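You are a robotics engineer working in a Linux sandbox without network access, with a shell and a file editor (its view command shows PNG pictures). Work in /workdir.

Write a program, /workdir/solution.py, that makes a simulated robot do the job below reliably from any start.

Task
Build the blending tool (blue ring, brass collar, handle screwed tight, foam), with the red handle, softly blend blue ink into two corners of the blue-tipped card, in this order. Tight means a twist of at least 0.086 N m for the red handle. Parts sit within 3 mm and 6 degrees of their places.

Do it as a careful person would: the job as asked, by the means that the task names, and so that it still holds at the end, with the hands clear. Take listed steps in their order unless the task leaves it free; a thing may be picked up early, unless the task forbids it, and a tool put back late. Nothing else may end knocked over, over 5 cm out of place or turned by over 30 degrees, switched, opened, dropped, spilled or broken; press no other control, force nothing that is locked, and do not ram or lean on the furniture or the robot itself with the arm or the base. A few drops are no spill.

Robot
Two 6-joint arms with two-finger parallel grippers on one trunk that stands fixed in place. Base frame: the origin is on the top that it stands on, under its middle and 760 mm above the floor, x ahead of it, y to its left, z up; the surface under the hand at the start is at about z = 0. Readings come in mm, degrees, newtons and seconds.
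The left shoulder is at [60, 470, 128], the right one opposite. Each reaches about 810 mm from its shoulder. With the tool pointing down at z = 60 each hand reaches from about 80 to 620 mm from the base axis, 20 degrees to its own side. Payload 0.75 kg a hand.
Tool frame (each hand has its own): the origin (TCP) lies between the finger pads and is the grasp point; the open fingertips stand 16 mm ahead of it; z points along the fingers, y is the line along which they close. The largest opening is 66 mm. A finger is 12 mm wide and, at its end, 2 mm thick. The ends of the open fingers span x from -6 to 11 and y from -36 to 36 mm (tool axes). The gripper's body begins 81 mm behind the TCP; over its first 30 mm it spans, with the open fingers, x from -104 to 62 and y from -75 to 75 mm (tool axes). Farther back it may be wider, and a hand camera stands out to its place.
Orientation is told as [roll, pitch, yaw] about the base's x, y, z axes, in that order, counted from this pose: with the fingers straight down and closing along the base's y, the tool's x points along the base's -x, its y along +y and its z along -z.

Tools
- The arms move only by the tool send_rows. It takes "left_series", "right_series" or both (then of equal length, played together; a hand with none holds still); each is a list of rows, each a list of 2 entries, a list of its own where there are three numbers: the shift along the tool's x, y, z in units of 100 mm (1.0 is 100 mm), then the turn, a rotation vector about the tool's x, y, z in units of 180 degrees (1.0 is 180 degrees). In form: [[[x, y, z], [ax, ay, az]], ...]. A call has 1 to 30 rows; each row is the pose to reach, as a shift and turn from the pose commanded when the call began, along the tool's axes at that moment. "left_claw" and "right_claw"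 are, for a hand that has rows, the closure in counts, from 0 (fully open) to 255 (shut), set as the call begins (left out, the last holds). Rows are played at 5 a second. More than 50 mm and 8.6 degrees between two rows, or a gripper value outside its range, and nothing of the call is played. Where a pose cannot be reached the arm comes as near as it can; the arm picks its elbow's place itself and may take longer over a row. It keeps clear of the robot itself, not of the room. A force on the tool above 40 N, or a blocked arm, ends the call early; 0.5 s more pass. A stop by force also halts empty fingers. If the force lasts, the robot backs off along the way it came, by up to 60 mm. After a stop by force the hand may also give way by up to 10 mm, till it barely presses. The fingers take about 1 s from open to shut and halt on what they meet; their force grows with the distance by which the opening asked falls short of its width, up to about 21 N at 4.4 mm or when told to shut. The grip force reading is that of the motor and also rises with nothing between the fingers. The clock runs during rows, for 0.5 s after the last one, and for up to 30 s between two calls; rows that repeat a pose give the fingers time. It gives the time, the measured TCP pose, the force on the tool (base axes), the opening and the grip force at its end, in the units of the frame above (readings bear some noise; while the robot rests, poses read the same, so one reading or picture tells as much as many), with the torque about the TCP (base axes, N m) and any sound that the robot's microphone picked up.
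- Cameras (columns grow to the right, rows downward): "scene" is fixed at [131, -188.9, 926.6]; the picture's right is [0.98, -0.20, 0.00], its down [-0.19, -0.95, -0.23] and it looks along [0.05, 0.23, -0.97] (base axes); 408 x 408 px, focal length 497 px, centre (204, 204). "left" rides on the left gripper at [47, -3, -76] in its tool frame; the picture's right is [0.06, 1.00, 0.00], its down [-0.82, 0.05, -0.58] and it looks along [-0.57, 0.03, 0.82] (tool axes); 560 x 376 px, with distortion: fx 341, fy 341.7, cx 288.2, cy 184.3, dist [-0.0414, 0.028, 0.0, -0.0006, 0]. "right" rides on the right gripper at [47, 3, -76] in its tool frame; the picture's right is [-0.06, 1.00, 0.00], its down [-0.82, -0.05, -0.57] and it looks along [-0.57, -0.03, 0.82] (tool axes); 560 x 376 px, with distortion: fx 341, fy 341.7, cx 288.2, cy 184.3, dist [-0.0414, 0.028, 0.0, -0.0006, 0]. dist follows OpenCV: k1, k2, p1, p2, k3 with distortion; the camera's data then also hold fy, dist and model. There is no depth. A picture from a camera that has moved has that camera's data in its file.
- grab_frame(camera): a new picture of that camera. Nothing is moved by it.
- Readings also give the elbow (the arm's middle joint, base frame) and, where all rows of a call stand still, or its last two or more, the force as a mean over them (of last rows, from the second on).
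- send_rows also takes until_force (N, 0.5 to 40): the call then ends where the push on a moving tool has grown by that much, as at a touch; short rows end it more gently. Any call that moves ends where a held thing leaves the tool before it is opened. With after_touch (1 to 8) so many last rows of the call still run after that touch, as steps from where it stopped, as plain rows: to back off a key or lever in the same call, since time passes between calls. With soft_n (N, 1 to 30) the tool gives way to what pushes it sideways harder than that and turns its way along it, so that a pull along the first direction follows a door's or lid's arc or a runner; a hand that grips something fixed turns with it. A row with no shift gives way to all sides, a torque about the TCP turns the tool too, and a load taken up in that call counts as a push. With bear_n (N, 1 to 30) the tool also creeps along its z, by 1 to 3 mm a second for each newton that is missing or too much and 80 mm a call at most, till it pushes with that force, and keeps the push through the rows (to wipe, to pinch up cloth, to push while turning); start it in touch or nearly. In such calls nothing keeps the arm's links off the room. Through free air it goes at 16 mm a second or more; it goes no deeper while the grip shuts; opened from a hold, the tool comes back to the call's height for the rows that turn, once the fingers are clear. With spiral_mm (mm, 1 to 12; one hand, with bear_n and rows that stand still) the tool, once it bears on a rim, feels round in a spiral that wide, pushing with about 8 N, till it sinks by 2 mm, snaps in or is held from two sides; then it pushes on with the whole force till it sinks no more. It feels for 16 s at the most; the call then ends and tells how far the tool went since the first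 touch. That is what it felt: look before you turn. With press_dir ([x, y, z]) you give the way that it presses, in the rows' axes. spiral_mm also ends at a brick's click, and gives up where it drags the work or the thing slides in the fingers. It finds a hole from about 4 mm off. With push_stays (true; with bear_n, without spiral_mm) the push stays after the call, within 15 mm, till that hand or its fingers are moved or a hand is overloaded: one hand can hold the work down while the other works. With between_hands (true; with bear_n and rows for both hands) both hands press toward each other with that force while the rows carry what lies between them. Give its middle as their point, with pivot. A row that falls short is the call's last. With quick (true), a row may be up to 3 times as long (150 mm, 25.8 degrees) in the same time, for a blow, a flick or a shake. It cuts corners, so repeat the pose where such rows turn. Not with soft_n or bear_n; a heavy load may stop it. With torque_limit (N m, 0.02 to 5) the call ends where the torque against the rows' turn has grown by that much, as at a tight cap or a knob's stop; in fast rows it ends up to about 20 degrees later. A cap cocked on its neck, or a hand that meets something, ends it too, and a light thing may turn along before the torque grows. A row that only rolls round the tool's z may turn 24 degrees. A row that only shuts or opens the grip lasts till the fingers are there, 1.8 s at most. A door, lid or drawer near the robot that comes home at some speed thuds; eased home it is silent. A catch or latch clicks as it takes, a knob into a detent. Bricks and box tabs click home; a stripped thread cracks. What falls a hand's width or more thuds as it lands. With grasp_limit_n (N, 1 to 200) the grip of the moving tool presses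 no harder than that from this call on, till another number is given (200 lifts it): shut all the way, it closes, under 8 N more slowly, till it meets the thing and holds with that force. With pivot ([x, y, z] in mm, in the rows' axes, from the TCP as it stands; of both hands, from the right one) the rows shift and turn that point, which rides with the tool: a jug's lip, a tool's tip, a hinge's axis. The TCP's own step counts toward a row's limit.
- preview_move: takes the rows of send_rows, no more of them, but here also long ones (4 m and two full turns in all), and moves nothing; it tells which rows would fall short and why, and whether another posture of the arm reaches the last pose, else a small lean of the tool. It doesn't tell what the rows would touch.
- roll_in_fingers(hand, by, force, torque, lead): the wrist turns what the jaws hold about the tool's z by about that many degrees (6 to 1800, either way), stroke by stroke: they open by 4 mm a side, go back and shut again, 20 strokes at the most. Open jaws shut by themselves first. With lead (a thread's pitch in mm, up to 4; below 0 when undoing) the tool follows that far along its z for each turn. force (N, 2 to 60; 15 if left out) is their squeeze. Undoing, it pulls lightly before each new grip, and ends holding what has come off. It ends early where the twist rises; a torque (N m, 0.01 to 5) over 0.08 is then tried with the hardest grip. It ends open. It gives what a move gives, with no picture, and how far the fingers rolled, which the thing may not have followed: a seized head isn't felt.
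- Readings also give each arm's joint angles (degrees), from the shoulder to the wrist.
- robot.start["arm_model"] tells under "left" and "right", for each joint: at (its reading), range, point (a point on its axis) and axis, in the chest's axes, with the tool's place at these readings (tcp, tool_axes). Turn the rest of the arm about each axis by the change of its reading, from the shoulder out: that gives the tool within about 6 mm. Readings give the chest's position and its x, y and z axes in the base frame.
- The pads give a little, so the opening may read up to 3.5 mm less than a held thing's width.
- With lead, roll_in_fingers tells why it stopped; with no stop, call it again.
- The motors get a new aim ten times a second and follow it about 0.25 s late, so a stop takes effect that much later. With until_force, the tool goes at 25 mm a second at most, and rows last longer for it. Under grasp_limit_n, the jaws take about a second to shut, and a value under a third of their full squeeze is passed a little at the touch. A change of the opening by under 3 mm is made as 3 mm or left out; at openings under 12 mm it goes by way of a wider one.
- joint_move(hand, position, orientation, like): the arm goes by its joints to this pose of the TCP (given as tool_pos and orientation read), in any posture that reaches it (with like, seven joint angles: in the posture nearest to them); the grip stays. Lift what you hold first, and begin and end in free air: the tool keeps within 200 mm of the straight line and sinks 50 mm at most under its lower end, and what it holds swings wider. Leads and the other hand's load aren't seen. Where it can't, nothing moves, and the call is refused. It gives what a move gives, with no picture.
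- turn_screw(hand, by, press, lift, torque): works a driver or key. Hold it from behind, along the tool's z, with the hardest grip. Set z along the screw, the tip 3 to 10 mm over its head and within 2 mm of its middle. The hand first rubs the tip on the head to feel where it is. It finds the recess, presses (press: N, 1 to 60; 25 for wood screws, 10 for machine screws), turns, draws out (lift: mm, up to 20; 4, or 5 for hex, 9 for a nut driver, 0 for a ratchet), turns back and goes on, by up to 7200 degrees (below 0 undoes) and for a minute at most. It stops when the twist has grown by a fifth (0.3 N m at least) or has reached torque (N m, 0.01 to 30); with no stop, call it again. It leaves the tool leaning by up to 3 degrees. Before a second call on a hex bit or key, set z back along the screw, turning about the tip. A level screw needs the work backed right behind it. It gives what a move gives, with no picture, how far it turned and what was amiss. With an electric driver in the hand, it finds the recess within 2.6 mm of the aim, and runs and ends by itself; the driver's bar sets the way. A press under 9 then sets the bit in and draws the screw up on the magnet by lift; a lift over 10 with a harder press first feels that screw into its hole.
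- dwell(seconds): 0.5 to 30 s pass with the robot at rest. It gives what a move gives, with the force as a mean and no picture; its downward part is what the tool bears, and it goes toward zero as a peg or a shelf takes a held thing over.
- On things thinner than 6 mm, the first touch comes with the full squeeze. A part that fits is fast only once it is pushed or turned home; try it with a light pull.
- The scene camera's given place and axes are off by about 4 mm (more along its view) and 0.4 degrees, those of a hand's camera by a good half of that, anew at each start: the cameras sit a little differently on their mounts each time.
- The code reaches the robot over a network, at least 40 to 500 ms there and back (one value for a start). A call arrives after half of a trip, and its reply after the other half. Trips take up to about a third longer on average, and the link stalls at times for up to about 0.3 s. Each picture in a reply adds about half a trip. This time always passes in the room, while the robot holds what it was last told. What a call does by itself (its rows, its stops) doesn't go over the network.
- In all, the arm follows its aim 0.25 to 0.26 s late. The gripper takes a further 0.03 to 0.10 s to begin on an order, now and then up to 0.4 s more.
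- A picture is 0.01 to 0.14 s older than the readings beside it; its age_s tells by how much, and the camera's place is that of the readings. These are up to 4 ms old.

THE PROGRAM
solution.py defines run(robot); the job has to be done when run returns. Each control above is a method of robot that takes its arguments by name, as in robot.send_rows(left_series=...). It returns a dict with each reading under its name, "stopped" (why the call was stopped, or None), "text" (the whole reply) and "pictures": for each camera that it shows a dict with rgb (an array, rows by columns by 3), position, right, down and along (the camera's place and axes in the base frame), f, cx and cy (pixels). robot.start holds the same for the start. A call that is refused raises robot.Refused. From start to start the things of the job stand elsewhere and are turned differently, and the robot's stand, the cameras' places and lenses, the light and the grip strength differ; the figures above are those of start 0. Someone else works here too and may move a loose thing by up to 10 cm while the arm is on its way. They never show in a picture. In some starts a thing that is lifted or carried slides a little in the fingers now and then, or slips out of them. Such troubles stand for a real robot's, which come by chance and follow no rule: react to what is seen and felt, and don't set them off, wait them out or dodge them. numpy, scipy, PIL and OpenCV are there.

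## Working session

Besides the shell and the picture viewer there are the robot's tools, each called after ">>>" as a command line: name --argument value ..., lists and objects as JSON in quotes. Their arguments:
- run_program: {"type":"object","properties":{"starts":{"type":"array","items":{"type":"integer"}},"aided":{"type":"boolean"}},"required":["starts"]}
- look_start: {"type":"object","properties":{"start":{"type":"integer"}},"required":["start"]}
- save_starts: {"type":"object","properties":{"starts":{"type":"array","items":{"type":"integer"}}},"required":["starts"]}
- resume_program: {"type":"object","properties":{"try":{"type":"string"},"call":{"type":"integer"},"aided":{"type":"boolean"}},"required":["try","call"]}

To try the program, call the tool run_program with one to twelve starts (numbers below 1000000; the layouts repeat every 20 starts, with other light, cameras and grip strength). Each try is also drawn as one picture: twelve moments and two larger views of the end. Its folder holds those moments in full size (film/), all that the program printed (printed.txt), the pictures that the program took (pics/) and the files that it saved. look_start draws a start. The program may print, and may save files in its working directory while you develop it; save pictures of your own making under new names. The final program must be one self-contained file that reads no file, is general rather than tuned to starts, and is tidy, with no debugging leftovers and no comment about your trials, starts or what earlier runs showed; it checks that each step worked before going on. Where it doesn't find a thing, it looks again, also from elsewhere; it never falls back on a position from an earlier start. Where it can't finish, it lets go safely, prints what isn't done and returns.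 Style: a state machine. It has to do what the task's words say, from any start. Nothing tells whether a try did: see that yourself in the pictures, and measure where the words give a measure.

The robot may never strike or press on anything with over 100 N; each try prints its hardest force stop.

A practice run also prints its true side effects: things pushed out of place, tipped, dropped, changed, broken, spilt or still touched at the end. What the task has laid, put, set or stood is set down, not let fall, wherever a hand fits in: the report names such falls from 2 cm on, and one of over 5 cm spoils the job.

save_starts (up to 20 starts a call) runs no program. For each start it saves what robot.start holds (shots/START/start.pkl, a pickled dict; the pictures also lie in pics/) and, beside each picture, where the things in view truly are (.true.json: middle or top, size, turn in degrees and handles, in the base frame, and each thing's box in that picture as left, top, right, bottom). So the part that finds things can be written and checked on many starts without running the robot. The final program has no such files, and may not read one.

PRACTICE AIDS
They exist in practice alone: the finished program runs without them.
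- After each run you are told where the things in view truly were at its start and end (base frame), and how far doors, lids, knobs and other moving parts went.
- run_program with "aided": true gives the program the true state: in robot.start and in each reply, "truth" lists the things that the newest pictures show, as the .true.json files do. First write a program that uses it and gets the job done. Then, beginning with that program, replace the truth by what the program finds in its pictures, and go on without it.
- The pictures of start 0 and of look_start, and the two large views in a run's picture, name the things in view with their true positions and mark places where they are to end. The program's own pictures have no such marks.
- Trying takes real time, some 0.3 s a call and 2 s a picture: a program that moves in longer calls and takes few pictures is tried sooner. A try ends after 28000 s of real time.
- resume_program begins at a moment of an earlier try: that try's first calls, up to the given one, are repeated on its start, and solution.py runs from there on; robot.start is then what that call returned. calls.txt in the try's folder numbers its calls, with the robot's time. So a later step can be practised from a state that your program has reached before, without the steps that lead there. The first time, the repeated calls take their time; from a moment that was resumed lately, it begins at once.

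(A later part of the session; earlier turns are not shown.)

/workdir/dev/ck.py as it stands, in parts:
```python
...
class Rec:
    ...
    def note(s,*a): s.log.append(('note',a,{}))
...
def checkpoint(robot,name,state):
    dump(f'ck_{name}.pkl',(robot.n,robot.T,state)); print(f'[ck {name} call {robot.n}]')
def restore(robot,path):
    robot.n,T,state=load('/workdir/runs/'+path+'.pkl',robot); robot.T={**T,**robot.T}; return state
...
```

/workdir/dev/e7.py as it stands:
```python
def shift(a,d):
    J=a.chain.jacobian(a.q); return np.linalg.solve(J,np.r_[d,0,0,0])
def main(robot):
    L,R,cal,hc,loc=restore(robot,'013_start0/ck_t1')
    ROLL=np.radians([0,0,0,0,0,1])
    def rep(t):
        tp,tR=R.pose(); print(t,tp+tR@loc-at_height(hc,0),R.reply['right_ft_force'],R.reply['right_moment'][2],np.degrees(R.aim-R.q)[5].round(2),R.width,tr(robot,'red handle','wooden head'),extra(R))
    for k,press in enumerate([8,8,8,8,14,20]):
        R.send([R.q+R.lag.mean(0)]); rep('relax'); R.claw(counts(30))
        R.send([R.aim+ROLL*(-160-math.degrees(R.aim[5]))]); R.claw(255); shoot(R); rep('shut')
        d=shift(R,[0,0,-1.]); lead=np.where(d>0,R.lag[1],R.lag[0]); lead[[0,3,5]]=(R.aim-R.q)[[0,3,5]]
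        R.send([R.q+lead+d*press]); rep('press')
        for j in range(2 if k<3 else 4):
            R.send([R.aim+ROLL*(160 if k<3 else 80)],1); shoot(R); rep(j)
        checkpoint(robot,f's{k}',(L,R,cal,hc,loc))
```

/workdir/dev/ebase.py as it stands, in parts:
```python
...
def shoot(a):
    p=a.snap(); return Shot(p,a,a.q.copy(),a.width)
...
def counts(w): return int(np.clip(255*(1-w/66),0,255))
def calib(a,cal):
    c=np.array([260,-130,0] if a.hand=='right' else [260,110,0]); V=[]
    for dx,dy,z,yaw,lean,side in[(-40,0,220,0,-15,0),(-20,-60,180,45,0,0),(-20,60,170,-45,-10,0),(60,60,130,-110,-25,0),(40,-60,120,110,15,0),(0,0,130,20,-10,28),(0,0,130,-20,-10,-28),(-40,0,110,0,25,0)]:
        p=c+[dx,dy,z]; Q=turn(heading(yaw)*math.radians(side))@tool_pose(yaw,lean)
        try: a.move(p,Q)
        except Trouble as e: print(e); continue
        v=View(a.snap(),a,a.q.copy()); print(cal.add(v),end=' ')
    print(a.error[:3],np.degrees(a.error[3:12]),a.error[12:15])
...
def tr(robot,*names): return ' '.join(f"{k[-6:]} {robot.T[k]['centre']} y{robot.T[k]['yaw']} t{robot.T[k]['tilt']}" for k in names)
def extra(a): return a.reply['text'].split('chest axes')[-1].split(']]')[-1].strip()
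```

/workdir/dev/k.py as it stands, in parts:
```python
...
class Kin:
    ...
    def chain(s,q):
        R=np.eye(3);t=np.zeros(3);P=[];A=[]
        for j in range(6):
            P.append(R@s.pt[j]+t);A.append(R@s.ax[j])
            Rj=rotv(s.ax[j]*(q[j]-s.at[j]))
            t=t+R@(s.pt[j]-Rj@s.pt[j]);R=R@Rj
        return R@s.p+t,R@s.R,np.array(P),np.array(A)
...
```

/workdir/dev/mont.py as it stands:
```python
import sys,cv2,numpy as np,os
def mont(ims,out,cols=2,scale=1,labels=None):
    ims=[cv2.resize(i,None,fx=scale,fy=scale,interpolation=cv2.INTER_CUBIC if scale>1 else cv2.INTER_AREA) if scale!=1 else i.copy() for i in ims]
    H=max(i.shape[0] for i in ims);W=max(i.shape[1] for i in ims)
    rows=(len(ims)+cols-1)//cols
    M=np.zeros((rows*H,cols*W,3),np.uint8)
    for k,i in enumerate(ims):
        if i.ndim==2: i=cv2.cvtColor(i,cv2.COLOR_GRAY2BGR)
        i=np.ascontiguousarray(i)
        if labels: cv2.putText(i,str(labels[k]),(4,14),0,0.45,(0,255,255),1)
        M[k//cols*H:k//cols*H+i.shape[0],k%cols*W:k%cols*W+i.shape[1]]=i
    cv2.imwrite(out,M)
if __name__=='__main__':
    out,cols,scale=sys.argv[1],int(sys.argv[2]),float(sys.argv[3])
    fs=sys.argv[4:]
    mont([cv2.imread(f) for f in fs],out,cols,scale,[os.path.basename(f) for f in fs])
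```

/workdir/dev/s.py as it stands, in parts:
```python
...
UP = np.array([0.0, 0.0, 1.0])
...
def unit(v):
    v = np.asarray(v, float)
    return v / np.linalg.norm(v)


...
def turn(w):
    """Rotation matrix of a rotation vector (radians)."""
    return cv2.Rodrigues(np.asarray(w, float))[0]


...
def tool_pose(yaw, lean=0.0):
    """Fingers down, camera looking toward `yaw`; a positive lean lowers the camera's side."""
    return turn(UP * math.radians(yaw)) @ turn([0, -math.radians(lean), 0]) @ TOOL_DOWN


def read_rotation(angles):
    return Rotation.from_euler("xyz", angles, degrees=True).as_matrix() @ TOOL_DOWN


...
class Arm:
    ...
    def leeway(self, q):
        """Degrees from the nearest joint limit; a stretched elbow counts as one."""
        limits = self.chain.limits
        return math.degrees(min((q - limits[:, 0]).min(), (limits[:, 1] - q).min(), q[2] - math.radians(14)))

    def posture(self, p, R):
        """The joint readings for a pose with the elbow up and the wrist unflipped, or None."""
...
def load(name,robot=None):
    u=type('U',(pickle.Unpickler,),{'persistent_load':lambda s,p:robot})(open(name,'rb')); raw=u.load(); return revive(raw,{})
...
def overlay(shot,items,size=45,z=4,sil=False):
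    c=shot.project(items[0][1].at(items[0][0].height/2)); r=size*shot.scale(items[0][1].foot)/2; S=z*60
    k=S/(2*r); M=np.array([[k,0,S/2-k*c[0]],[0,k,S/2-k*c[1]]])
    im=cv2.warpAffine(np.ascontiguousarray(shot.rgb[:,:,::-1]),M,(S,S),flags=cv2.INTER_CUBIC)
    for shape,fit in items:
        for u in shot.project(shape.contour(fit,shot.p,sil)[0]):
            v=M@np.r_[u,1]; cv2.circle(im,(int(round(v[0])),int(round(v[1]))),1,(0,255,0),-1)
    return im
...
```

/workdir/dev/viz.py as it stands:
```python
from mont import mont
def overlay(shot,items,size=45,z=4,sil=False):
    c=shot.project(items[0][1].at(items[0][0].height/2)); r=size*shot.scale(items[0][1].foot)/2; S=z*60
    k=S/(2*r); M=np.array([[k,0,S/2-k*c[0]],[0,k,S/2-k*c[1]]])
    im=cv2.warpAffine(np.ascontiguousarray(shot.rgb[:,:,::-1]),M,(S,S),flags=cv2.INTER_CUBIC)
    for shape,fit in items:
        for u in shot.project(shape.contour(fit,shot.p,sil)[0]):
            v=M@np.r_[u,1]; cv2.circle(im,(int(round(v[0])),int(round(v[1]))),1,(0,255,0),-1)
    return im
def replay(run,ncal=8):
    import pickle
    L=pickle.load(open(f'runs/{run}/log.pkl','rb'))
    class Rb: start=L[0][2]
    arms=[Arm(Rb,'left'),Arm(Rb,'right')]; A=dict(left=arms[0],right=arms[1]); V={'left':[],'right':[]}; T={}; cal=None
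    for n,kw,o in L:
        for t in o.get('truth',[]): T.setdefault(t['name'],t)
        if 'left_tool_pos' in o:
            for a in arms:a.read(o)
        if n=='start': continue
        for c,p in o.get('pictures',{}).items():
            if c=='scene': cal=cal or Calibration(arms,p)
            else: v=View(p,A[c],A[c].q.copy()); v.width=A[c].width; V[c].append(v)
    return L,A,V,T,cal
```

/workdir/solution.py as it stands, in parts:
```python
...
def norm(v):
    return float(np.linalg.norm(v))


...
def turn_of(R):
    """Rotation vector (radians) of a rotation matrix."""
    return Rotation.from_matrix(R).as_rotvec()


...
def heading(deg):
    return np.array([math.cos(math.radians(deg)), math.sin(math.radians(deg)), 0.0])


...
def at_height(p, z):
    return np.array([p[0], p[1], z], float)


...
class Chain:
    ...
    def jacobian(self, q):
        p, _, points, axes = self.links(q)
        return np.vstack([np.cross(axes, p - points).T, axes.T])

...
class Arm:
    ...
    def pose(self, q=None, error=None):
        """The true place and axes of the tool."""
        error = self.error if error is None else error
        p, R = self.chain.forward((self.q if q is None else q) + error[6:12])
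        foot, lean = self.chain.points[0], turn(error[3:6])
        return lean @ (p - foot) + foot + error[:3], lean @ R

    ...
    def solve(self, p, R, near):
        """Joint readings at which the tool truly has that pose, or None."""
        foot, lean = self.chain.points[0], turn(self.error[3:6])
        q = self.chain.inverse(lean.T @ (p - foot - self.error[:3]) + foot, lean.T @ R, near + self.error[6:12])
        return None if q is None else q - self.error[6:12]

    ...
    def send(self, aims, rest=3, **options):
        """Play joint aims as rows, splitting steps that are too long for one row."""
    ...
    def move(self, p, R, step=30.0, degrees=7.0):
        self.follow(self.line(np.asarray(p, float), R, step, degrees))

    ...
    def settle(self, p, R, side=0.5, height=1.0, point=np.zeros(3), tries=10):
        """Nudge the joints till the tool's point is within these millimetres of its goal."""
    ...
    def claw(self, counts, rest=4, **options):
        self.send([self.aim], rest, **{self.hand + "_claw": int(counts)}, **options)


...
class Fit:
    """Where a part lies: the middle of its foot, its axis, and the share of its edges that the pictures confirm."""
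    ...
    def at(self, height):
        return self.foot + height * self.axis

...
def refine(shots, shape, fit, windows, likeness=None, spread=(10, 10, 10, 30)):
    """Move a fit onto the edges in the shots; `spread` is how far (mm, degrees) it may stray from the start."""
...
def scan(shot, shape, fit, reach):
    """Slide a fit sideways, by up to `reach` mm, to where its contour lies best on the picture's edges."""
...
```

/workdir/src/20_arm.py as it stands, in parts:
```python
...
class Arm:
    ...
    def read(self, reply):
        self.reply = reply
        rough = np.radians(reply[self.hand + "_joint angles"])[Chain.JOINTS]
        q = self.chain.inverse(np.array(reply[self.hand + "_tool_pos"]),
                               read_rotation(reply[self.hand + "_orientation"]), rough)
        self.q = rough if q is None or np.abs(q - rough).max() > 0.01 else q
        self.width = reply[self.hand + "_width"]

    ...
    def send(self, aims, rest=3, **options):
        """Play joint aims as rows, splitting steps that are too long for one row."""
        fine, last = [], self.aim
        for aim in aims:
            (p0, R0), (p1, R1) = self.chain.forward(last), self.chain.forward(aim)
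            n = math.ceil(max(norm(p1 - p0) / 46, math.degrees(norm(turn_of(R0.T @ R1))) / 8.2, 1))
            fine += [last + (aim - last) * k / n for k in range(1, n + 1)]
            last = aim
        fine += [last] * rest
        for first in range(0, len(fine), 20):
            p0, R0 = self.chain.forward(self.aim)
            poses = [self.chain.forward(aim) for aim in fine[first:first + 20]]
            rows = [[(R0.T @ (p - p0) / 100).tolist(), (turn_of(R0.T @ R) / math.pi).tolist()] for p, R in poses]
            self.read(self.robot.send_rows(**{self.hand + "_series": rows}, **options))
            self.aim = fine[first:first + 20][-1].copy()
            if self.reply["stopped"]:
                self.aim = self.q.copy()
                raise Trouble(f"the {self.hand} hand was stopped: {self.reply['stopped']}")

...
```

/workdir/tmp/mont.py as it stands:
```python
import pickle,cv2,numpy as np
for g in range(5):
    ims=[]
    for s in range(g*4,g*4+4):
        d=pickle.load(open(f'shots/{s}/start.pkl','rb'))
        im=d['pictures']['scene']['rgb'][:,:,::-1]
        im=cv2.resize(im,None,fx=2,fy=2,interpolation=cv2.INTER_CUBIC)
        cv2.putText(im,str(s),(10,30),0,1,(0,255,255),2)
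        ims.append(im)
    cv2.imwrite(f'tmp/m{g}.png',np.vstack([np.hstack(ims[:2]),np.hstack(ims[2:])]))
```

>>> resume_program --try "013_start0" --call 189 --aided true

```text
start 0: the program crashed; ended at 286 s after 3 calls; force stops 0; side effects: none; picture: runs/014_start0/film.png
truly, at the start (base frame, mm): wooden head middle [345.0, -118.0, 22.0], turned -4.0 degrees; blue ring middle [258.0, -61.0, 4.0], turned 131.0 degrees; brass collar middle [419.0, -17.0, 4.0], turned -79.0 degrees; fresh foam disc middle [260.0, -131.0, 12.0], turned -83.0 degrees; red handle middle [184.0, -60.0, 9.0], turned 156.0 degrees; white card with a blue corner middle [289.0, 177.0, 1.0], its own corners [[220.0, 231.0, 0.0], [219.0, 123.0, 0.0], [359.0, 122.0, 0.0], [359.0, 230.0, 0.0]], 100% lying open; blue foam pad middle [342.0, 99.0, 19.0], turned -84.0 degrees; blending tool for blue ink middle [303.0, 94.0, 13.0], turned -84.0 degrees; black ink pad lid middle [504.0, 35.0, 12.0], turned -106.0 degrees; black ink pad middle [504.0, 35.0, 8.0], turned -106.0 degrees; teal ink pad lid middle [500.0, 160.0, 12.0], turned -87.0 degrees; rubber stamp middle [505.0, -100.0, 12.0], turned -76.0 degrees; teal ink pad middle [500.0, 160.0, 8.0], turned -87.0 degrees; heat tool switch middle [355.0, -386.0, 55.0], turned to -12.0 degrees (shut -12.0, open 12.0); blending parts board middle [238.0, -161.0, 9.0], turned 97.0 degrees; craft heat tool middle [296.0, -385.0, 25.0], turned -90.0 degrees
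truly, at the end (base frame, mm): wooden head middle [347.0, -118.0, 22.0], turned -15.0 degrees; blue ring middle [347.0, -118.0, 23.0], turned 124.0 degrees; brass collar middle [347.0, -118.0, 31.0], turned -89.0 degrees; fresh foam disc middle [260.0, -131.0, 12.0], turned -83.0 degrees; red handle middle [347.0, -118.0, 66.0], turned -166.0 degrees; white card with a blue corner middle [289.0, 177.0, 1.0], its own corners [[220.0, 231.0, 0.0], [219.0, 123.0, 0.0], [359.0, 122.0, 0.0], [359.0, 230.0, 0.0]], 100% lying open; blending parts board middle [238.0, -161.0, 9.0], turned 97.0 degrees; rubber roller middle [335.0, -270.0, 16.0], turned to 1.8 degrees (shut 0.0, open 360.0); rubber stamp middle [505.0, -100.0, 12.0], turned -76.0 degrees; star stamp middle [505.0, -190.0, 12.0], turned -117.0 degrees; ink roller middle [267.0, -270.0, 7.0], turned -90.0 degrees; blue foam pad middle [342.0, 99.0, 19.0], turned -84.0 degrees; blending tool for blue ink middle [303.0, 94.0, 13.0], turned -84.0 degrees; flower stamp middle [505.0, -270.0, 12.0], turned -80.0 degrees; black ink pad lid middle [504.0, 35.0, 12.0], turned -106.0 degrees; black ink pad middle [504.0, 35.0, 8.0], turned -106.0 degrees
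truly, parts that move: heat tool switch turns from -12 (shut) to 12 (open) degrees: -12 at the start, -12 to -12 on the way, -12 at the end; rubber roller turns from 0 (shut) to 360 (open) degrees: 1.8 at the start, 1.8 to 1.8 on the way, 1.8 at the end
relax [-0.22  2.86 38.12] [1.8, 3.2, 0.5] 0.0 -0.15 13.3 handle [347.0, -118.0, 66.0] y-166.0 t0 n head [347.0, -118.0, 22.0] y-15.0 t0 
Traceback (most recent call last):
  File "solution.py", line 786, in run
    try: main(robot)
         ~~~~^^^^^^^
  File "solution.py", line 856, in main
    R.send([R.aim+ROLL*(-160-math.degrees(R.aim[5]))]); R.claw(255); shoot(R); rep('shut')
    ~~~~~~^^^^^^^^^^^^^^^^^^^^^^^^^^^^^^^^^^^^^^^^^^^^
  File "solution.py", line 278, in send
    self.read(self.robot.send_rows(**{self.hand + "_series": rows}, **options))
              ~~~~~~~~~~~~~~~~~~~~^^^^^^^^^^^^^^^^^^^^^^^^^^^^^^^^^^^^^^^^^^^^
  File "solution.py", line 758, in g
    s.n+=1; o=f(**kw); s.eat(o); s.log.append((name,kw,{k:v for k,v in o.items() if k!='text' or name not in('send_rows','grab_frame')})); return o
              ~^^^^^^
Refused: row 1 steps farther than a row can; nothing moved
```

```bash
cd /workdir && python - <<'E'
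s=open('src/20_arm.py').read()
s=s.replace('''            n = math.ceil(max(norm(p1 - p0) / 46, math.degrees(norm(turn_of(R0.T @ R1))) / 8.2, 1))
''','''            swing = max(norm(turn_of(R0.T @ R1)), abs(aim[5] - last[5]) - np.abs(aim - last)[:5].sum())
            n = math.ceil(max(norm(p1 - p0) / 46, math.degrees(swing) / 8.2, 1))
''')
open('src/20_arm.py','w').write(s)
E
cat src/*.py dev/ck.py dev/ebase.py dev/e7.py > solution.py
```

```text
(no output)
```

>>> resume_program --try "013_start0" --call 189 --aided true

```text
start 0: the program ran to its end; ended at 450 s after 90 calls; force stops 0; side effects: none; picture: runs/015_start0/film.png
truly, at the start (base frame, mm): wooden head middle [345.0, -118.0, 22.0], turned -4.0 degrees; blue ring middle [258.0, -61.0, 4.0], turned 131.0 degrees; brass collar middle [419.0, -17.0, 4.0], turned -79.0 degrees; fresh foam disc middle [260.0, -131.0, 12.0], turned -83.0 degrees; red handle middle [184.0, -60.0, 9.0], turned 156.0 degrees; white card with a blue corner middle [289.0, 177.0, 1.0], its own corners [[220.0, 231.0, 0.0], [219.0, 123.0, 0.0], [359.0, 122.0, 0.0], [359.0, 230.0, 0.0]], 100% lying open; blue foam pad middle [342.0, 99.0, 19.0], turned -84.0 degrees; blending tool for blue ink middle [303.0, 94.0, 13.0], turned -84.0 degrees; black ink pad lid middle [504.0, 35.0, 12.0], turned -106.0 degrees; black ink pad middle [504.0, 35.0, 8.0], turned -106.0 degrees; teal ink pad lid middle [500.0, 160.0, 12.0], turned -87.0 degrees; rubber stamp middle [505.0, -100.0, 12.0], turned -76.0 degrees; teal ink pad middle [500.0, 160.0, 8.0], turned -87.0 degrees; heat tool switch middle [355.0, -386.0, 55.0], turned to -12.0 degrees (shut -12.0, open 12.0); blending parts board middle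 [238.0, -161.0, 9.0], turned 97.0 degrees; craft heat tool middle [296.0, -385.0, 25.0], turned -90.0 degrees
truly, at the end (base frame, mm): wooden head middle [369.0, -125.0, 21.0], turned 73.0 degrees; blue ring middle [370.0, -125.0, 23.0], turned -148.0 degrees; brass collar middle [369.0, -125.0, 31.0], turned -2.0 degrees; fresh foam disc middle [260.0, -131.0, 12.0], turned -83.0 degrees; red handle middle [369.0, -125.0, 63.0], turned -142.0 degrees; white card with a blue corner middle [289.0, 177.0, 1.0], its own corners [[220.0, 231.0, 0.0], [219.0, 123.0, 0.0], [359.0, 122.0, 0.0], [359.0, 230.0, 0.0]], 100% lying open; rubber stamp middle [505.0, -100.0, 12.0], turned -76.0 degrees; blending parts board middle [238.0, -161.0, 9.0], turned 97.0 degrees; rubber roller middle [335.0, -270.0, 16.0], turned to 1.8 degrees (shut 0.0, open 360.0); star stamp middle [505.0, -190.0, 12.0], turned -117.0 degrees; ink roller middle [267.0, -270.0, 7.0], turned -90.0 degrees; flower stamp middle [505.0, -270.0, 12.0], turned -80.0 degrees; black ink pad lid middle [504.0, 35.0, 12.0], turned -106.0 degrees; black ink pad middle [504.0, 35.0, 8.0], turned -106.0 degrees; blue foam pad middle [342.0, 99.0, 19.0], turned -84.0 degrees; blending tool for blue ink middle [303.0, 94.0, 13.0], turned -84.0 degrees
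truly, parts that move: heat tool switch turns from -12 (shut) to 12 (open) degrees: -12 at the start, -12 to -12 on the way, -12 at the end; rubber roller turns from 0 (shut) to 360 (open) degrees: 1.8 at the start, 1.8 to 1.8 on the way, 1.8 at the end
6.0, 21.0] y-45.0 t1 
0 [ 9.43  1.8  37.14] [2.8, 2.7, 13.0] 0.04 0.16 13.7 handle [356.0, -119.0, 64.0] y-128.0 t3 n head [356.0, -117.0, 22.0] y-51.0 t3 
1 [ 8.99  1.81 36.65] [1.2, 2.2, 11.5] 0.01 0.15 13.7 handle [354.0, -119.0, 64.0] y151.0 t3 n head [356.0, -117.0, 22.0] y-53.0 t3 
2 [12.36 -0.19 36.34] [3.4, 0.6, 12.8] 0.1 0.72 13.7 handle [358.0, -120.0, 64.0] y73.0 t2 n head [359.0, -119.0, 22.0] y-88.0 t2 
3 [10.85  0.49 35.52] [0.9, -1.1, 10.3] 0.06 0.34 13.7 handle [357.0, -119.0, 63.0] y-6.0 t0 n head [357.0, -119.0, 22.0] y-167.0 t0 
[ck s3 call 247]
relax [ 9.78  2.18 35.1 ] [-2.3, -1.4, -0.2] 0.02 -0.07 13.7 handle [357.0, -119.0, 63.0] y-6.0 t1 n head [357.0, -119.0, 22.0] y-167.0 t1 
shut [11.27  0.13 36.9 ] [1.7, 2.3, -0.2] -0.03 0.22 13.3 handle [358.0, -119.0, 63.0] y-6.0 t1 n head [357.0, -119.0, 22.0] y-167.0 t1 
press [14.01  4.87 35.61] [3.0, 3.5, 22.6] -0.01 0.11 13.7 handle [360.0, -117.0, 63.0] y-6.0 t2 n head [359.0, -118.0, 22.0] y-167.0 t2 
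0 [18.54 -0.47 35.06] [4.5, 0.5, 17.9] 0.04 0.29 14.1 handle [365.0, -122.0, 64.0] y-71.0 t3 n head [366.0, -121.0, 22.0] y130.0 t3 
1 [15.56 -0.28 34.08] [4.1, 3.1, 17.9] 0.1 0.31 14.1 handle [360.0, -122.0, 63.0] y-134.0 t0 n head [360.0, -122.0, 21.0] y68.0 t0 
2 [16.92 -1.58 33.54] [-0.2, -4.2, 15.5] 0.07 0.43 14.8 handle [361.0, -121.0, 63.0] y161.0 t1 n head [362.0, -120.0, 22.0] y3.0 t1 
3 [16.59 -1.59 32.88] [-1.3, -4.7, 11.3] 0.08 0.65 14.4 handle [362.0, -121.0, 63.0] y85.0 t0 n head [363.0, -121.0, 21.0] y-72.0 t0 
[ck s4 call 263]
relax [15.39 -0.03 32.56] [-2.7, -2.3, -0.4] 0.03 -0.01 14.4 handle [362.0, -121.0, 63.0] y85.0 t0 n head [363.0, -121.0, 22.0] y-73.0 t0 
shut [17.45 -1.85 33.88] [3.0, 3.6, 1.0] -0.07 0.04 14.4 handle [364.0, -122.0, 64.0] y85.0 t2 n head [363.0, -121.0, 22.0] y-73.0 t2 
press [20.78  4.   33.32] [2.0, 3.6, 26.2] -0.01 -0.01 14.4 handle [367.0, -118.0, 64.0] y84.0 t4 n head [364.0, -119.0, 22.0] y-73.0 t4 
0 [24.99  0.13 32.6 ] [0.0, -3.7, 19.5] 0.04 0.59 15.2 handle [370.0, -121.0, 64.0] y16.0 t3 n head [372.0, -120.0, 22.0] y-135.0 t3 
1 [24.71 -0.7  31.2 ] [-0.3, -2.7, 17.7] 0.12 0.4 15.6 handle [368.0, -123.0, 63.0] y-42.0 t0 n head [368.0, -123.0, 21.0] y171.0 t0 
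2 [23.58 -1.64 29.  ] [0.5, -2.5, 17.9] 0.08 0.24 16.3 handle [368.0, -122.0, 63.0] y-96.0 t1 n head [369.0, -122.0, 22.0] y117.0 t1 
3 [25.24 -0.34 29.32] [1.7, -0.9, 16.1] 0.05 0.51 16.0 handle [369.0, -125.0, 63.0] y-142.0 t0 n head [369.0, -125.0, 21.0] y73.0 t0 
[ck s5 call 279]
```

```bash
cd /workdir
cut -c1-170 runs/015_start0/printed.txt | head -22; cat src/*.py dev/ck.py dev/ebase.py dev/viz.py > dev/s.py
cat > tmp/a18.py <<'E'
import sys; sys.path.insert(0,'dev')
from s import *
for r in('013','015'):
  o2=[]
  for n,kw,o in load(f'runs/{r}_start0/log.pkl'):
    if n=='send_rows':
        w=np.array(kw['right_series'][-1][1])*180
        o2.append(('R%+d:'%w[2] if abs(w[2])>20 else '')+'%.3f'%(read_rotation(o['right_orientation'])[:,2]@o['right_moment']))
  print(' '.join(o2))
print(o.keys()); print([ (n,o) for n,kw,o in load(f'runs/{r}_start0/log.pkl') if n=='send_rows'][-1][1].keys())
E
python tmp/a18.py
```

```text
relax [-0.12  2.76 38.22] [2.3, 2.7, 1.3] -0.03 -0.13 13.3 handle [347.0, -118.0, 66.0] y-166.0 t0 n head [347.0, -118.0, 22.0] y-15.0 t0 
shut [ 0.81  1.16 39.22] [2.4, 2.0, 0.1] -0.01 0.09 13.3 handle [347.0, -118.0, 66.0] y-166.0 t0 n head [347.0, -118.0, 22.0] y-15.0 t0 
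press [ 1.98  4.08 38.16] [3.5, 4.8, 16.6] -0.04 -0.05 13.3 handle [348.0, -117.0, 65.0] y-166.0 t1 n head [348.0, -117.0, 21.0] y-15.0 t1 
0 [ 1.84  1.84 37.76] [3.9, 6.0, 15.4] 0.01 0.28 13.3 handle [349.0, -117.0, 65.0] y34.0 t0 n head [349.0, -117.0, 21.0] y-20.0 t0 
1 [ 2.73  2.2  37.43] [2.8, 2.4, 13.9] 0.02 0.14 13.3 handle [349.0, -118.0, 65.0] y-127.0 t1 n head [349.0, -117.0, 21.0] y-25.0 t1 
[ck s0 call 203]
relax [ 2.27  3.98 37.3 ] [-1.4, -1.3, 0.0] 0.0 -0.01 13.3 handle [349.0, -118.0, 65.0] y-127.0 t1 n head [349.0, -117.0, 22.0] y-25.0 t1 
shut [ 3.45  1.45 39.06] [2.6, 2.6, 0.3] -0.01 0.3 13.3 handle [350.0, -118.0, 65.0] y-127.0 t1 n head [350.0, -117.0, 22.0] y-25.0 t1 
press [ 4.46  4.61 38.1 ] [3.2, 2.9, 15.2] 0.03 0.22 13.3 handle [351.0, -117.0, 65.0] y-127.0 t1 n head [351.0, -116.0, 21.0] y-25.0 t1 
0 [ 4.63  1.66 37.75] [-1.9, -2.8, 9.7] 0.04 0.14 13.3 handle [351.0, -118.0, 65.0] y74.0 t2 n head [351.0, -117.0, 22.0] y-31.0 t2 
1 [ 4.78  2.21 37.  ] [-2.0, -3.2, 9.2] 0.03 0.33 13.7 handle [351.0, -117.0, 64.0] y-86.0 t1 n head [352.0, -117.0, 21.0] y-34.0 t1 
[ck s1 call 217]
relax [ 4.26  3.81 36.73] [0.6, 1.5, 0.3] -0.02 0.01 13.7 handle [351.0, -117.0, 64.0] y-86.0 t1 n head [352.0, -117.0, 22.0] y-34.0 t1 
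shut [ 5.23  1.36 38.44] [-1.6, -1.1, -0.5] -0.01 0.1 13.3 handle [352.0, -118.0, 65.0] y-86.0 t1 n head [352.0, -117.0, 22.0] y-34.0 t1 
press [ 6.35  4.66 37.25] [1.6, 2.0, 12.1] 0.01 -0.06 13.3 handle [353.0, -117.0, 64.0] y-86.0 t1 n head [353.0, -116.0, 21.0] y-34.0 t1 
0 [ 6.31  1.96 37.23] [3.3, 2.7, 11.9] 0.05 0.02 13.3 handle [352.0, -118.0, 64.0] y114.0 t2 n head [353.0, -117.0, 22.0] y-42.0 t2 
1 [ 6.7   2.14 36.25] [-0.3, -1.5, 9.6] 0.04 0.1 13.7 handle [353.0, -117.0, 63.0] y-47.0 t1 n head [353.0, -117.0, 21.0] y-45.0 t1 
[ck s2 call 231]
relax [ 6.    4.06 35.77] [-1.4, -0.9, -0.6] 0.01 -0.04 13.7 handle [353.0, -117.0, 64.0] y-47.0 t1 n head [353.0, -117.0, 22.0] y-45.0 t1 
shut [ 7.51  1.24 37.54] [0.4, 1.2, 0.3] -0.02 0.04 13.3 handle [355.0, -118.0, 64.0] y-47.0 t1 n head [354.0, -117.0, 22.0] y-45.0 t1 
press [ 8.69  4.68 36.44] [3.4, 3.7, 14.4] -0.01 -0.15 13.3 handle [356.0, -117.0, 63.0] y-47.0 t1 n head [355.0, -116.0, 21.0] y-45.0 t1 
0 [ 9.43  1.8  37.14] [2.8, 2.7, 13.0] 0.04 0.16 13.7 handle [356.0, -119.0, 64.0] y-128.0 t3 n head [356.0, -117.0, 22.0] y-51.0 t3 
R-70:0.037 R+70:-0.041 -0.005 R-139:0.035 R-76:0.024 -0.058 -0.039 -0.022 0.044 -0.003 0.035 -0.003 -0.041 -0.034 -0.023 -0.008 0.051 -0.033 -0.014 0.046 0.033 R+44:-0.051 R+44:0.003 R+44:-0.026 R+44:-0.009 R+44:-0.052 R+44:-0.008 R+44:-0.026
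0.030 -0.038 R-161:0.065 R-153:0.034 0.044 0.009 0.038 R+159:-0.004 -0.015 R+159:0.023 -0.025 0.004 0.013 R-159:0.025 R-159:0.009 -0.011 0.005 -0.033 R+159:-0.058 -0.039 R+159:-0.035 -0.028 0.024 -0.017 R-163:-0.028 R-155:0.009 0.029 0.012 -0.012 R+159:-0.051 -0.053 R+159:-0.066 -0.038 -0.008 -0.029 R-159:-0.002 R-159:0.046 0.037 0.019 0.008 R+79:-0.043 R+79:-0.013 R+79:-0.105 R+79:-0.063 -0.016 0.007 R-163:0.034 R-155:0.060 0.061 0.027 -0.001 R+79:-0.045 R+79:-0.106 R+79:-0.078 R+79:-0.077 -0.029 0.050 R-163:0.021 R-155:0.015 0.034 0.066 0.003 R+79:-0.050 R+79:-0.115 R+79:-0.091 R+79:-0.061
dict_keys(['stopped', 'taken', 'truth', 'pictures'])
dict_keys(['stopped', 'time_s', 'left_tool_pos', 'left_orientation', 'left_ft_force', 'left_moment', 'left_width', 'left_grasp_force', 'left_joint angles', 'left_elbow', 'right_tool_pos', 'right_orientation', 'right_ft_force', 'right_moment', 'right_width', 'right_grasp_force', 'right_joint angles', 'right_elbow', "right joints allow a turn about the tool's z of", 'chest position', 'chest axes', 'truth', 'pictures'])
```

```bash
cd /workdir && cat > tmp/a19.py <<'E'
import sys; sys.path.insert(0,'dev')
from s import *
n,T,(L,R,cal)=load('runs/007_start0/ck_bras.pkl')
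for lean in(60,75,90):
  for p in([250,0],[320,0],[320,-60],[380,0],[380,-60]):
    o=[]
    for yaw in range(30,151,30):
        QL=tool_pose(yaw,-lean); P=np.r_[p,75+118*math.sin(math.radians(lean))-95*math.cos(math.radians(lean))]
        q=L.posture(P,QL); ax=QL[:,0]
        QR=turn(unit(np.cross(UP,ax+1e-9))*math.acos(ax[2]))@tool_pose(0); r=R.posture(P+57*ax,QR)
        o.append(('     -      ' if q is None else '%3d/%4d/%3d'%(L.leeway(q),np.degrees(q[3]),np.degrees(q[4])))+('  -' if r is None else ' %2d'%R.leeway(r)))
    print(lean,p,' | '.join(o))
E
python tmp/a19.py
```

```text
60 [250, 0]  32/  58/ 89 59 |  48/  71/ 59 65 |  59/  95/ 28 63 |  47/-127/ 13 52 |  54/ -80/ 45 30
60 [320, 0]  20/  57/ 99 56 |  40/  66/ 67 60 |  52/  84/ 34 56 |      -       44 |  52/ -83/ 37 18
60 [320, -60]      -       66 |  32/  64/ 65 69 |  45/  79/ 31 64 |      -       46 |  42/ -74/ 40 24
60 [380, 0]      -       51 |  31/  63/ 73 53 |  46/  77/ 40 48 |      -       34 |  48/ -83/ 30  -
60 [380, -60]      -       61 |  22/  61/ 73 62 |  38/  71/ 37 56 |      -       39 |  39/ -72/ 34 12
75 [250, 0]  28/  71/ 97 40 |  47/  86/ 68 45 |  53/ 121/ 39 44 |  20/-154/ 29 35 |  54/ -98/ 54 22
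75 [320, 0]  18/  71/105 38 |  39/  81/ 74 42 |  53/ 108/ 44 38 |      -       27 |  52/-105/ 46  -
75 [320, -60]      -       45 |  32/  81/ 70 47 |  46/ 108/ 38 43 |  10/-164/ 21 34 |  43/ -98/ 46 21
75 [380, 0]      -       30 |  31/  77/ 79 34 |  46/ 100/ 47 26 |  10/ 164/ 23  - |  49/-111/ 39  -
75 [380, -60]      -       42 |  22/  77/ 76 44 |  40/  98/ 42 38 |      -       26 |  41/-101/ 39  7
90 [250, 0]  22/  84/103 10 |  45/  99/ 77 10 |  39/ 135/ 55 10 |  12/-162/ 48 10 |  52/-113/ 66 10
90 [320, 0]  16/  85/109  - |  37/  95/ 81  - |  50/ 124/ 57  - |      -        - |  50/-121/ 59  -
90 [320, -60]      -       16 |  30/  96/ 76 16 |  44/ 127/ 51 16 |   3/-171/ 40 16 |  42/-116/ 57 16
90 [380, 0]      -        - |  29/  92/ 85  - |  45/ 117/ 59  - |   4/ 170/ 42  - |  46/-128/ 52  -
90 [380, -60]      -        - |  21/  93/ 80  - |  38/ 118/ 52  - |      -        - |  39/-122/ 50  -
```

```bash
cd /workdir && cat >> dev/ebase.py <<'E'
ROLL=np.radians([0,0,0,0,0,1])
def shift(a,d):
    J=a.chain.jacobian(a.q); return np.linalg.solve(J,np.r_[d,0,0,0])
def twist(robot,a,n=6):
    v=[]
    for k in range(n):
        o=robot.dwell(seconds=.5); v.append([read_rotation(o['right_orientation'])[:,2]@o['right_moment'],read_rotation(o['left_orientation'])[:,0]@o['left_moment']])
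    return np.round(np.mean(v,0),3).tolist(),np.round(np.std(v,0),3).tolist()
def with_roll(a,p,Q,deg):
    q=a.posture(p,Q); return Q@turn([0,0,math.radians(deg)-q[5]])
E
cat > dev/e8.py <<'E'
def main(robot):
    L,R,cal,hc,loc=restore(robot,'015_start0/ck_s2')
    R.send([R.q+R.lag.mean(0)]); R.claw(counts(36)); p,Q=R.pose(); R.move(at_height(p,150),Q); R.move([300,-480,280],tool_pose(0))
    calib(L,cal); L.move([300,400,250],tool_pose(0))
    c=np.array(robot.T['wooden head']['centre'])+[4,8,0]; S=[]
    for yaw in(70,0):
        R.move(at_height(c,150)+10*heading(yaw),tool_pose(yaw)); S.append(shoot(R))
    f=refine(S,H3,scan(S[1],H3,Fit(at_height(c,0)),10),(1.5,1,.7,.5),spread=(5,5,.2,.01)); print(f.foot,f.support); robot.note('fit',S,H3,f)
    Q=tool_pose(0)
    for h in(52,47,42,37,32,27,22,17):
        p=at_height(f.foot,35.5+h); R.move(p,Q,step=10); R.settle(p,Q,1,1); z=R.pose()[0][2]-35.5; R.claw(255); print('%.1f:%.1f'%(z,R.width),end=' '); shoot(R); R.claw(counts(34))
    print(tr(robot,'red handle','wooden head'))
    R.move(at_height(f.foot,150),Q)
    checkpoint(robot,'both',(L,R,cal,f))
E
cat src/*.py dev/ck.py dev/ebase.py dev/e8.py > solution.py
```

```text
(no output)
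```

>>> resume_program --try "015_start0" --call 231 --aided true

```text
start 0: the program ran to its end; ended at 476 s after 64 calls; force stops 0; side effects: none; picture: runs/016_start0/film.png
truly, at the start (base frame, mm): wooden head middle [345.0, -118.0, 22.0], turned -4.0 degrees; blue ring middle [258.0, -61.0, 4.0], turned 131.0 degrees; brass collar middle [419.0, -17.0, 4.0], turned -79.0 degrees; fresh foam disc middle [260.0, -131.0, 12.0], turned -83.0 degrees; red handle middle [184.0, -60.0, 9.0], turned 156.0 degrees; white card with a blue corner middle [289.0, 177.0, 1.0], its own corners [[220.0, 231.0, 0.0], [219.0, 123.0, 0.0], [359.0, 122.0, 0.0], [359.0, 230.0, 0.0]], 100% lying open; blue foam pad middle [342.0, 99.0, 19.0], turned -84.0 degrees; blending tool for blue ink middle [303.0, 94.0, 13.0], turned -84.0 degrees; black ink pad lid middle [504.0, 35.0, 12.0], turned -106.0 degrees; black ink pad middle [504.0, 35.0, 8.0], turned -106.0 degrees; teal ink pad lid middle [500.0, 160.0, 12.0], turned -87.0 degrees; rubber stamp middle [505.0, -100.0, 12.0], turned -76.0 degrees; teal ink pad middle [500.0, 160.0, 8.0], turned -87.0 degrees; heat tool switch middle [355.0, -386.0, 55.0], turned to -12.0 degrees (shut -12.0, open 12.0); blending parts board middle [238.0, -161.0, 9.0], turned 97.0 degrees; craft heat tool middle [296.0, -385.0, 25.0], turned -90.0 degrees
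truly, at the end (base frame, mm): wooden head middle [354.0, -117.0, 22.0], turned -45.0 degrees; blue ring middle [353.0, -117.0, 23.0], turned 94.0 degrees; brass collar middle [354.0, -117.0, 31.0], turned -119.0 degrees; fresh foam disc middle [260.0, -131.0, 12.0], turned -83.0 degrees; red handle middle [354.0, -117.0, 64.0], turned -47.0 degrees; white card with a blue corner middle [289.0, 177.0, 1.0], its own corners [[220.0, 231.0, 0.0], [219.0, 123.0, 0.0], [359.0, 122.0, 0.0], [359.0, 230.0, 0.0]], 100% lying open; blending parts board middle [238.0, -161.0, 9.0], turned 97.0 degrees; rubber roller middle [335.0, -270.0, 16.0], turned to 1.8 degrees (shut 0.0, open 360.0); rubber stamp middle [505.0, -100.0, 12.0], turned -76.0 degrees; star stamp middle [505.0, -190.0, 12.0], turned -117.0 degrees; ink roller middle [267.0, -270.0, 7.0], turned -90.0 degrees; blue ink pad lid middle [343.0, 385.0, 7.0], turned -49.0 degrees; blue foam pad middle [342.0, 99.0, 19.0], turned -84.0 degrees; black ink pad lid middle [504.0, 35.0, 12.0], turned -106.0 degrees; blue ink pad middle [267.0, 321.0, 8.0], turned -44.0 degrees; blending tool for blue ink middle [303.0, 94.0, 13.0], turned -84.0 degrees
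truly, parts that move: heat tool switch turns from -12 (shut) to 12 (open) degrees: -12 at the start, -12 to -12 on the way, -12 at the end; rubber roller turns from 0 (shut) to 360 (open) degrees: 1.8 at the start, 1.8 to 1.8 on the way, 1.8 at the end
274 273 275 317 the left hand cannot reach [300.  50. 120.]
370 272 297 [4.87 8.85 0.41] [-0.03 -0.44  0.15 -0.59  0.45 -0.1   2.08  0.47 -2.84] [-0.75 -0.41  2.95]
[ 356.75 -109.99    0.12] 0.7427238125360418
51.9:17.5 47.0:16.3 42.2:15.2 37.0:13.7 32.8:14.1 27.5:16.0 22.0:16.7 17.4:16.7 handle [354.0, -117.0, 64.0] y-47.0 t0 n head [354.0, -117.0, 22.0] y-45.0 t0
[ck both call 295]
```

```bash
cd /workdir
cat > dev/e9.py <<'E'
def main(robot):
    L,R,cal,f=restore(robot,'016_start0/ck_both')
    Q=with_roll(R,at_height(f.foot,100),tool_pose(0),-60); R.move(at_height(f.foot,150),Q); s=shoot(R)
    p=at_height(f.foot,35.5+21); R.move(p+[0,0,45],Q); R.settle(p+[0,0,45],Q,.5,2); R.move(p,Q,step=10); R.settle(p,Q,.7,1); R.claw(255)
    tp,tR=R.pose(); loc,ax=tR.T@(at_height(f.foot,0)-tp),tR.T@UP
    R.move(p+[0,0,60],Q); shoot(R); print(R.width,tr(robot,'red handle','wooden head'))
    P=np.array([290,-10,140.]); QL=tool_pose(60,-60); up=QL[:,0]
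    QR=turn(unit(np.cross(UP,up))*math.acos(up[2]))@tool_pose(0); QR=with_roll(R,P+47*up,QR,-150)
    R.move(P-9.5*up-QR@loc,QR); s=shoot(R); tp,tR=R.pose(); guess=Fit(tp+tR@loc,tR@ax)
    L.claw(counts(52)); L.move(P-110*QL[:,2],QL); S=[shoot(L)]; L.move(P-55*QL[:,2],QL); S.append(shoot(L))
    g=refine(S,H2,guess,(3,2,1.5,1,.7,.5),spread=(5,5,5,3)); robot.note('fit',S,H2,g); print('seen by left',g.foot-guess.foot,g.axis-guess.axis,g.support)
    QL=turn(np.cross(QL[:,0],g.axis))@QL; p=g.at(9.5)-QL@[3,0,8]
    L.move(p-25*QL[:,2],QL,step=10); L.settle(p-25*QL[:,2],QL,.7,1); L.move(p,QL,step=10); L.settle(p,QL,.7,.7); shoot(L); L.claw(255); shoot(L); print('left',L.width)
    robot.grab_frame(camera='scene')
    checkpoint(robot,'held',(L,R,cal,loc))
    for d in[60,50,30,20,15,15,15,15,15,15,20,30]:
        R.send([R.aim+ROLL*d],1); e=extra(R); t=twist(robot,R,5); shoot(L); print(round(math.degrees(R.q[5])),t,tr(robot,'red handle','wooden head'),e)
E
cat src/*.py dev/ck.py dev/ebase.py dev/e9.py > solution.py
```

```text
(no output)
```

>>> resume_program --try "016_start0" --call 295 --aided true

```text
start 0: the program ran to its end; ended at 610 s after 121 calls; force stops 0; side effects: blender kit is still touched; picture: runs/017_start0/film.png
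truly, at the start (base frame, mm): wooden head middle [345.0, -118.0, 22.0], turned -4.0 degrees; blue ring middle [258.0, -61.0, 4.0], turned 131.0 degrees; brass collar middle [419.0, -17.0, 4.0], turned -79.0 degrees; fresh foam disc middle [260.0, -131.0, 12.0], turned -83.0 degrees; red handle middle [184.0, -60.0, 9.0], turned 156.0 degrees; white card with a blue corner middle [289.0, 177.0, 1.0], its own corners [[220.0, 231.0, 0.0], [219.0, 123.0, 0.0], [359.0, 122.0, 0.0], [359.0, 230.0, 0.0]], 100% lying open; blue foam pad middle [342.0, 99.0, 19.0], turned -84.0 degrees; blending tool for blue ink middle [303.0, 94.0, 13.0], turned -84.0 degrees; black ink pad lid middle [504.0, 35.0, 12.0], turned -106.0 degrees; black ink pad middle [504.0, 35.0, 8.0], turned -106.0 degrees; teal ink pad lid middle [500.0, 160.0, 12.0], turned -87.0 degrees; rubber stamp middle [505.0, -100.0, 12.0], turned -76.0 degrees; teal ink pad middle [500.0, 160.0, 8.0], turned -87.0 degrees; heat tool switch middle [355.0, -386.0, 55.0], turned to -12.0 degrees (shut -12.0, open 12.0); blending parts board middle [238.0, -161.0, 9.0], turned 97.0 degrees; craft heat tool middle [296.0, -385.0, 25.0], turned -90.0 degrees
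truly, at the end (base frame, mm): wooden head middle [280.0, -27.0, 154.0], turned 50.0 degrees; blue ring middle [280.0, -28.0, 155.0], turned -174.0 degrees; brass collar middle [278.0, -32.0, 161.0], turned -23.0 degrees; fresh foam disc middle [260.0, -131.0, 12.0], turned -83.0 degrees; red handle middle [270.0, -49.0, 188.0], turned -171.0 degrees; white card with a blue corner middle [289.0, 177.0, 1.0], its own corners [[220.0, 231.0, 0.0], [219.0, 123.0, 0.0], [359.0, 122.0, 0.0], [359.0, 230.0, 0.0]], 100% lying open; blending tool for blue ink middle [303.0, 94.0, 13.0], turned -84.0 degrees; blending parts board middle [238.0, -161.0, 9.0], turned 97.0 degrees; black ink pad lid middle [504.0, 35.0, 12.0], turned -106.0 degrees; black ink pad middle [504.0, 35.0, 8.0], turned -106.0 degrees; rubber stamp middle [505.0, -100.0, 12.0], turned -76.0 degrees; rubber roller middle [335.0, -270.0, 16.0], turned to 1.8 degrees (shut 0.0, open 360.0); ink roller middle [267.0, -270.0, 7.0], turned -90.0 degrees; teal ink pad lid middle [500.0, 160.0, 12.0], turned -87.0 degrees; star stamp middle [505.0, -190.0, 12.0], turned -117.0 degrees; teal ink pad middle [500.0, 160.0, 8.0], turned -87.0 degrees
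truly, parts that move: heat tool switch turns from -12 (shut) to 12 (open) degrees: -12 at the start, -12 to -12 on the way, -12 at the end; rubber roller turns from 0 (shut) to 360 (open) degrees: 1.8 at the start, 1.8 to 1.8 on the way, 1.8 at the end
16.7 handle [353.0, -116.0, 122.0] y-47.0 t0 n head [353.0, -116.0, 80.0] y-45.0 t0
seen by left [-1.77  1.13 -0.45] [-0.03 -0.08 -0.05] 0.6436810528104758
left 29.3
[ck held call 332]
-90 ([-0.002, -0.164], [0.012, 0.04]) handle [271.0, -43.0, 189.0] y-5.0 t30 n head [281.0, -25.0, 152.0] y60.0 t30 
-40 ([0.001, -0.082], [0.017, 0.029]) handle [271.0, -42.0, 190.0] y-49.0 t29 n head [281.0, -25.0, 153.0] y61.0 t29 
-10 ([-0.023, -0.009], [0.011, 0.022]) handle [272.0, -42.0, 190.0] y-77.0 t28 n head [281.0, -25.0, 153.0] y61.0 t28 
10 ([-0.09, -0.006], [0.01, 0.014]) handle [272.0, -42.0, 190.0] y-98.0 t28 n head [281.0, -25.0, 153.0] y61.0 t28 
25 ([-0.002, -0.02], [0.031, 0.024]) handle [272.0, -41.0, 191.0] y-114.0 t27 n head [281.0, -25.0, 154.0] y61.0 t27 
40 ([-0.038, -0.011], [0.012, 0.015]) handle [272.0, -41.0, 191.0] y-127.0 t27 n head [281.0, -25.0, 154.0] y61.0 t27 
55 ([-0.033, -0.069], [0.037, 0.012]) handle [272.0, -42.0, 190.0] y-135.0 t27 n head [281.0, -25.0, 153.0] y60.0 t27 
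70 ([-0.098, -0.048], [0.037, 0.018]) handle [272.0, -42.0, 191.0] y-148.0 t27 n head [281.0, -25.0, 154.0] y60.0 t27 
84 ([-0.085, -0.115], [0.033, 0.015]) handle [272.0, -42.0, 191.0] y-156.0 t27 n head [281.0, -25.0, 154.0] y58.0 t27 
100 ([-0.012, -0.114], [0.013, 0.038]) handle [272.0, -43.0, 191.0] y-157.0 t28 n head [281.0, -25.0, 154.0] y58.0 t28 
119 ([-0.086, -0.12], [0.011, 0.021]) handle [273.0, -46.0, 189.0] y-157.0 t32 n head [282.0, -26.0, 153.0] y59.0 t32 
149 ([-0.052, -0.086], [0.019, 0.02]) handle [270.0, -49.0, 188.0] y-171.0 t35 n head [280.0, -27.0, 154.0] y50.0 t35
```

```bash
cd /workdir && cat src/*.py dev/ck.py dev/ebase.py dev/viz.py > dev/s.py; cat > tmp/a15.py <<'E'
import sys; sys.path.insert(0,'dev')
from s import *
G=load(sys.argv[1]+'/log.pkl')
ims=[overlay(s,[(kw[2],kw[3])],1.5*max(kw[2].height,2*kw[2].radius),6,kw[2].outline[-1,0]==56) for n,kw,o in G if n=='note' and kw[0]=='fit' for s in kw[1]]
mont(ims[-int(sys.argv[2]):],'tmp/b.png',4)
E
python tmp/a15.py runs/017_start0 2; P=($(ls runs/017_start0/pics/*.png)); python dev/mont.py tmp/a.png 3 0.9 ${P[3]} ${P[5]} ${P[7]} ${P[8]} ${P[-1]} tmp/b.png
```

```text
(no output)
```

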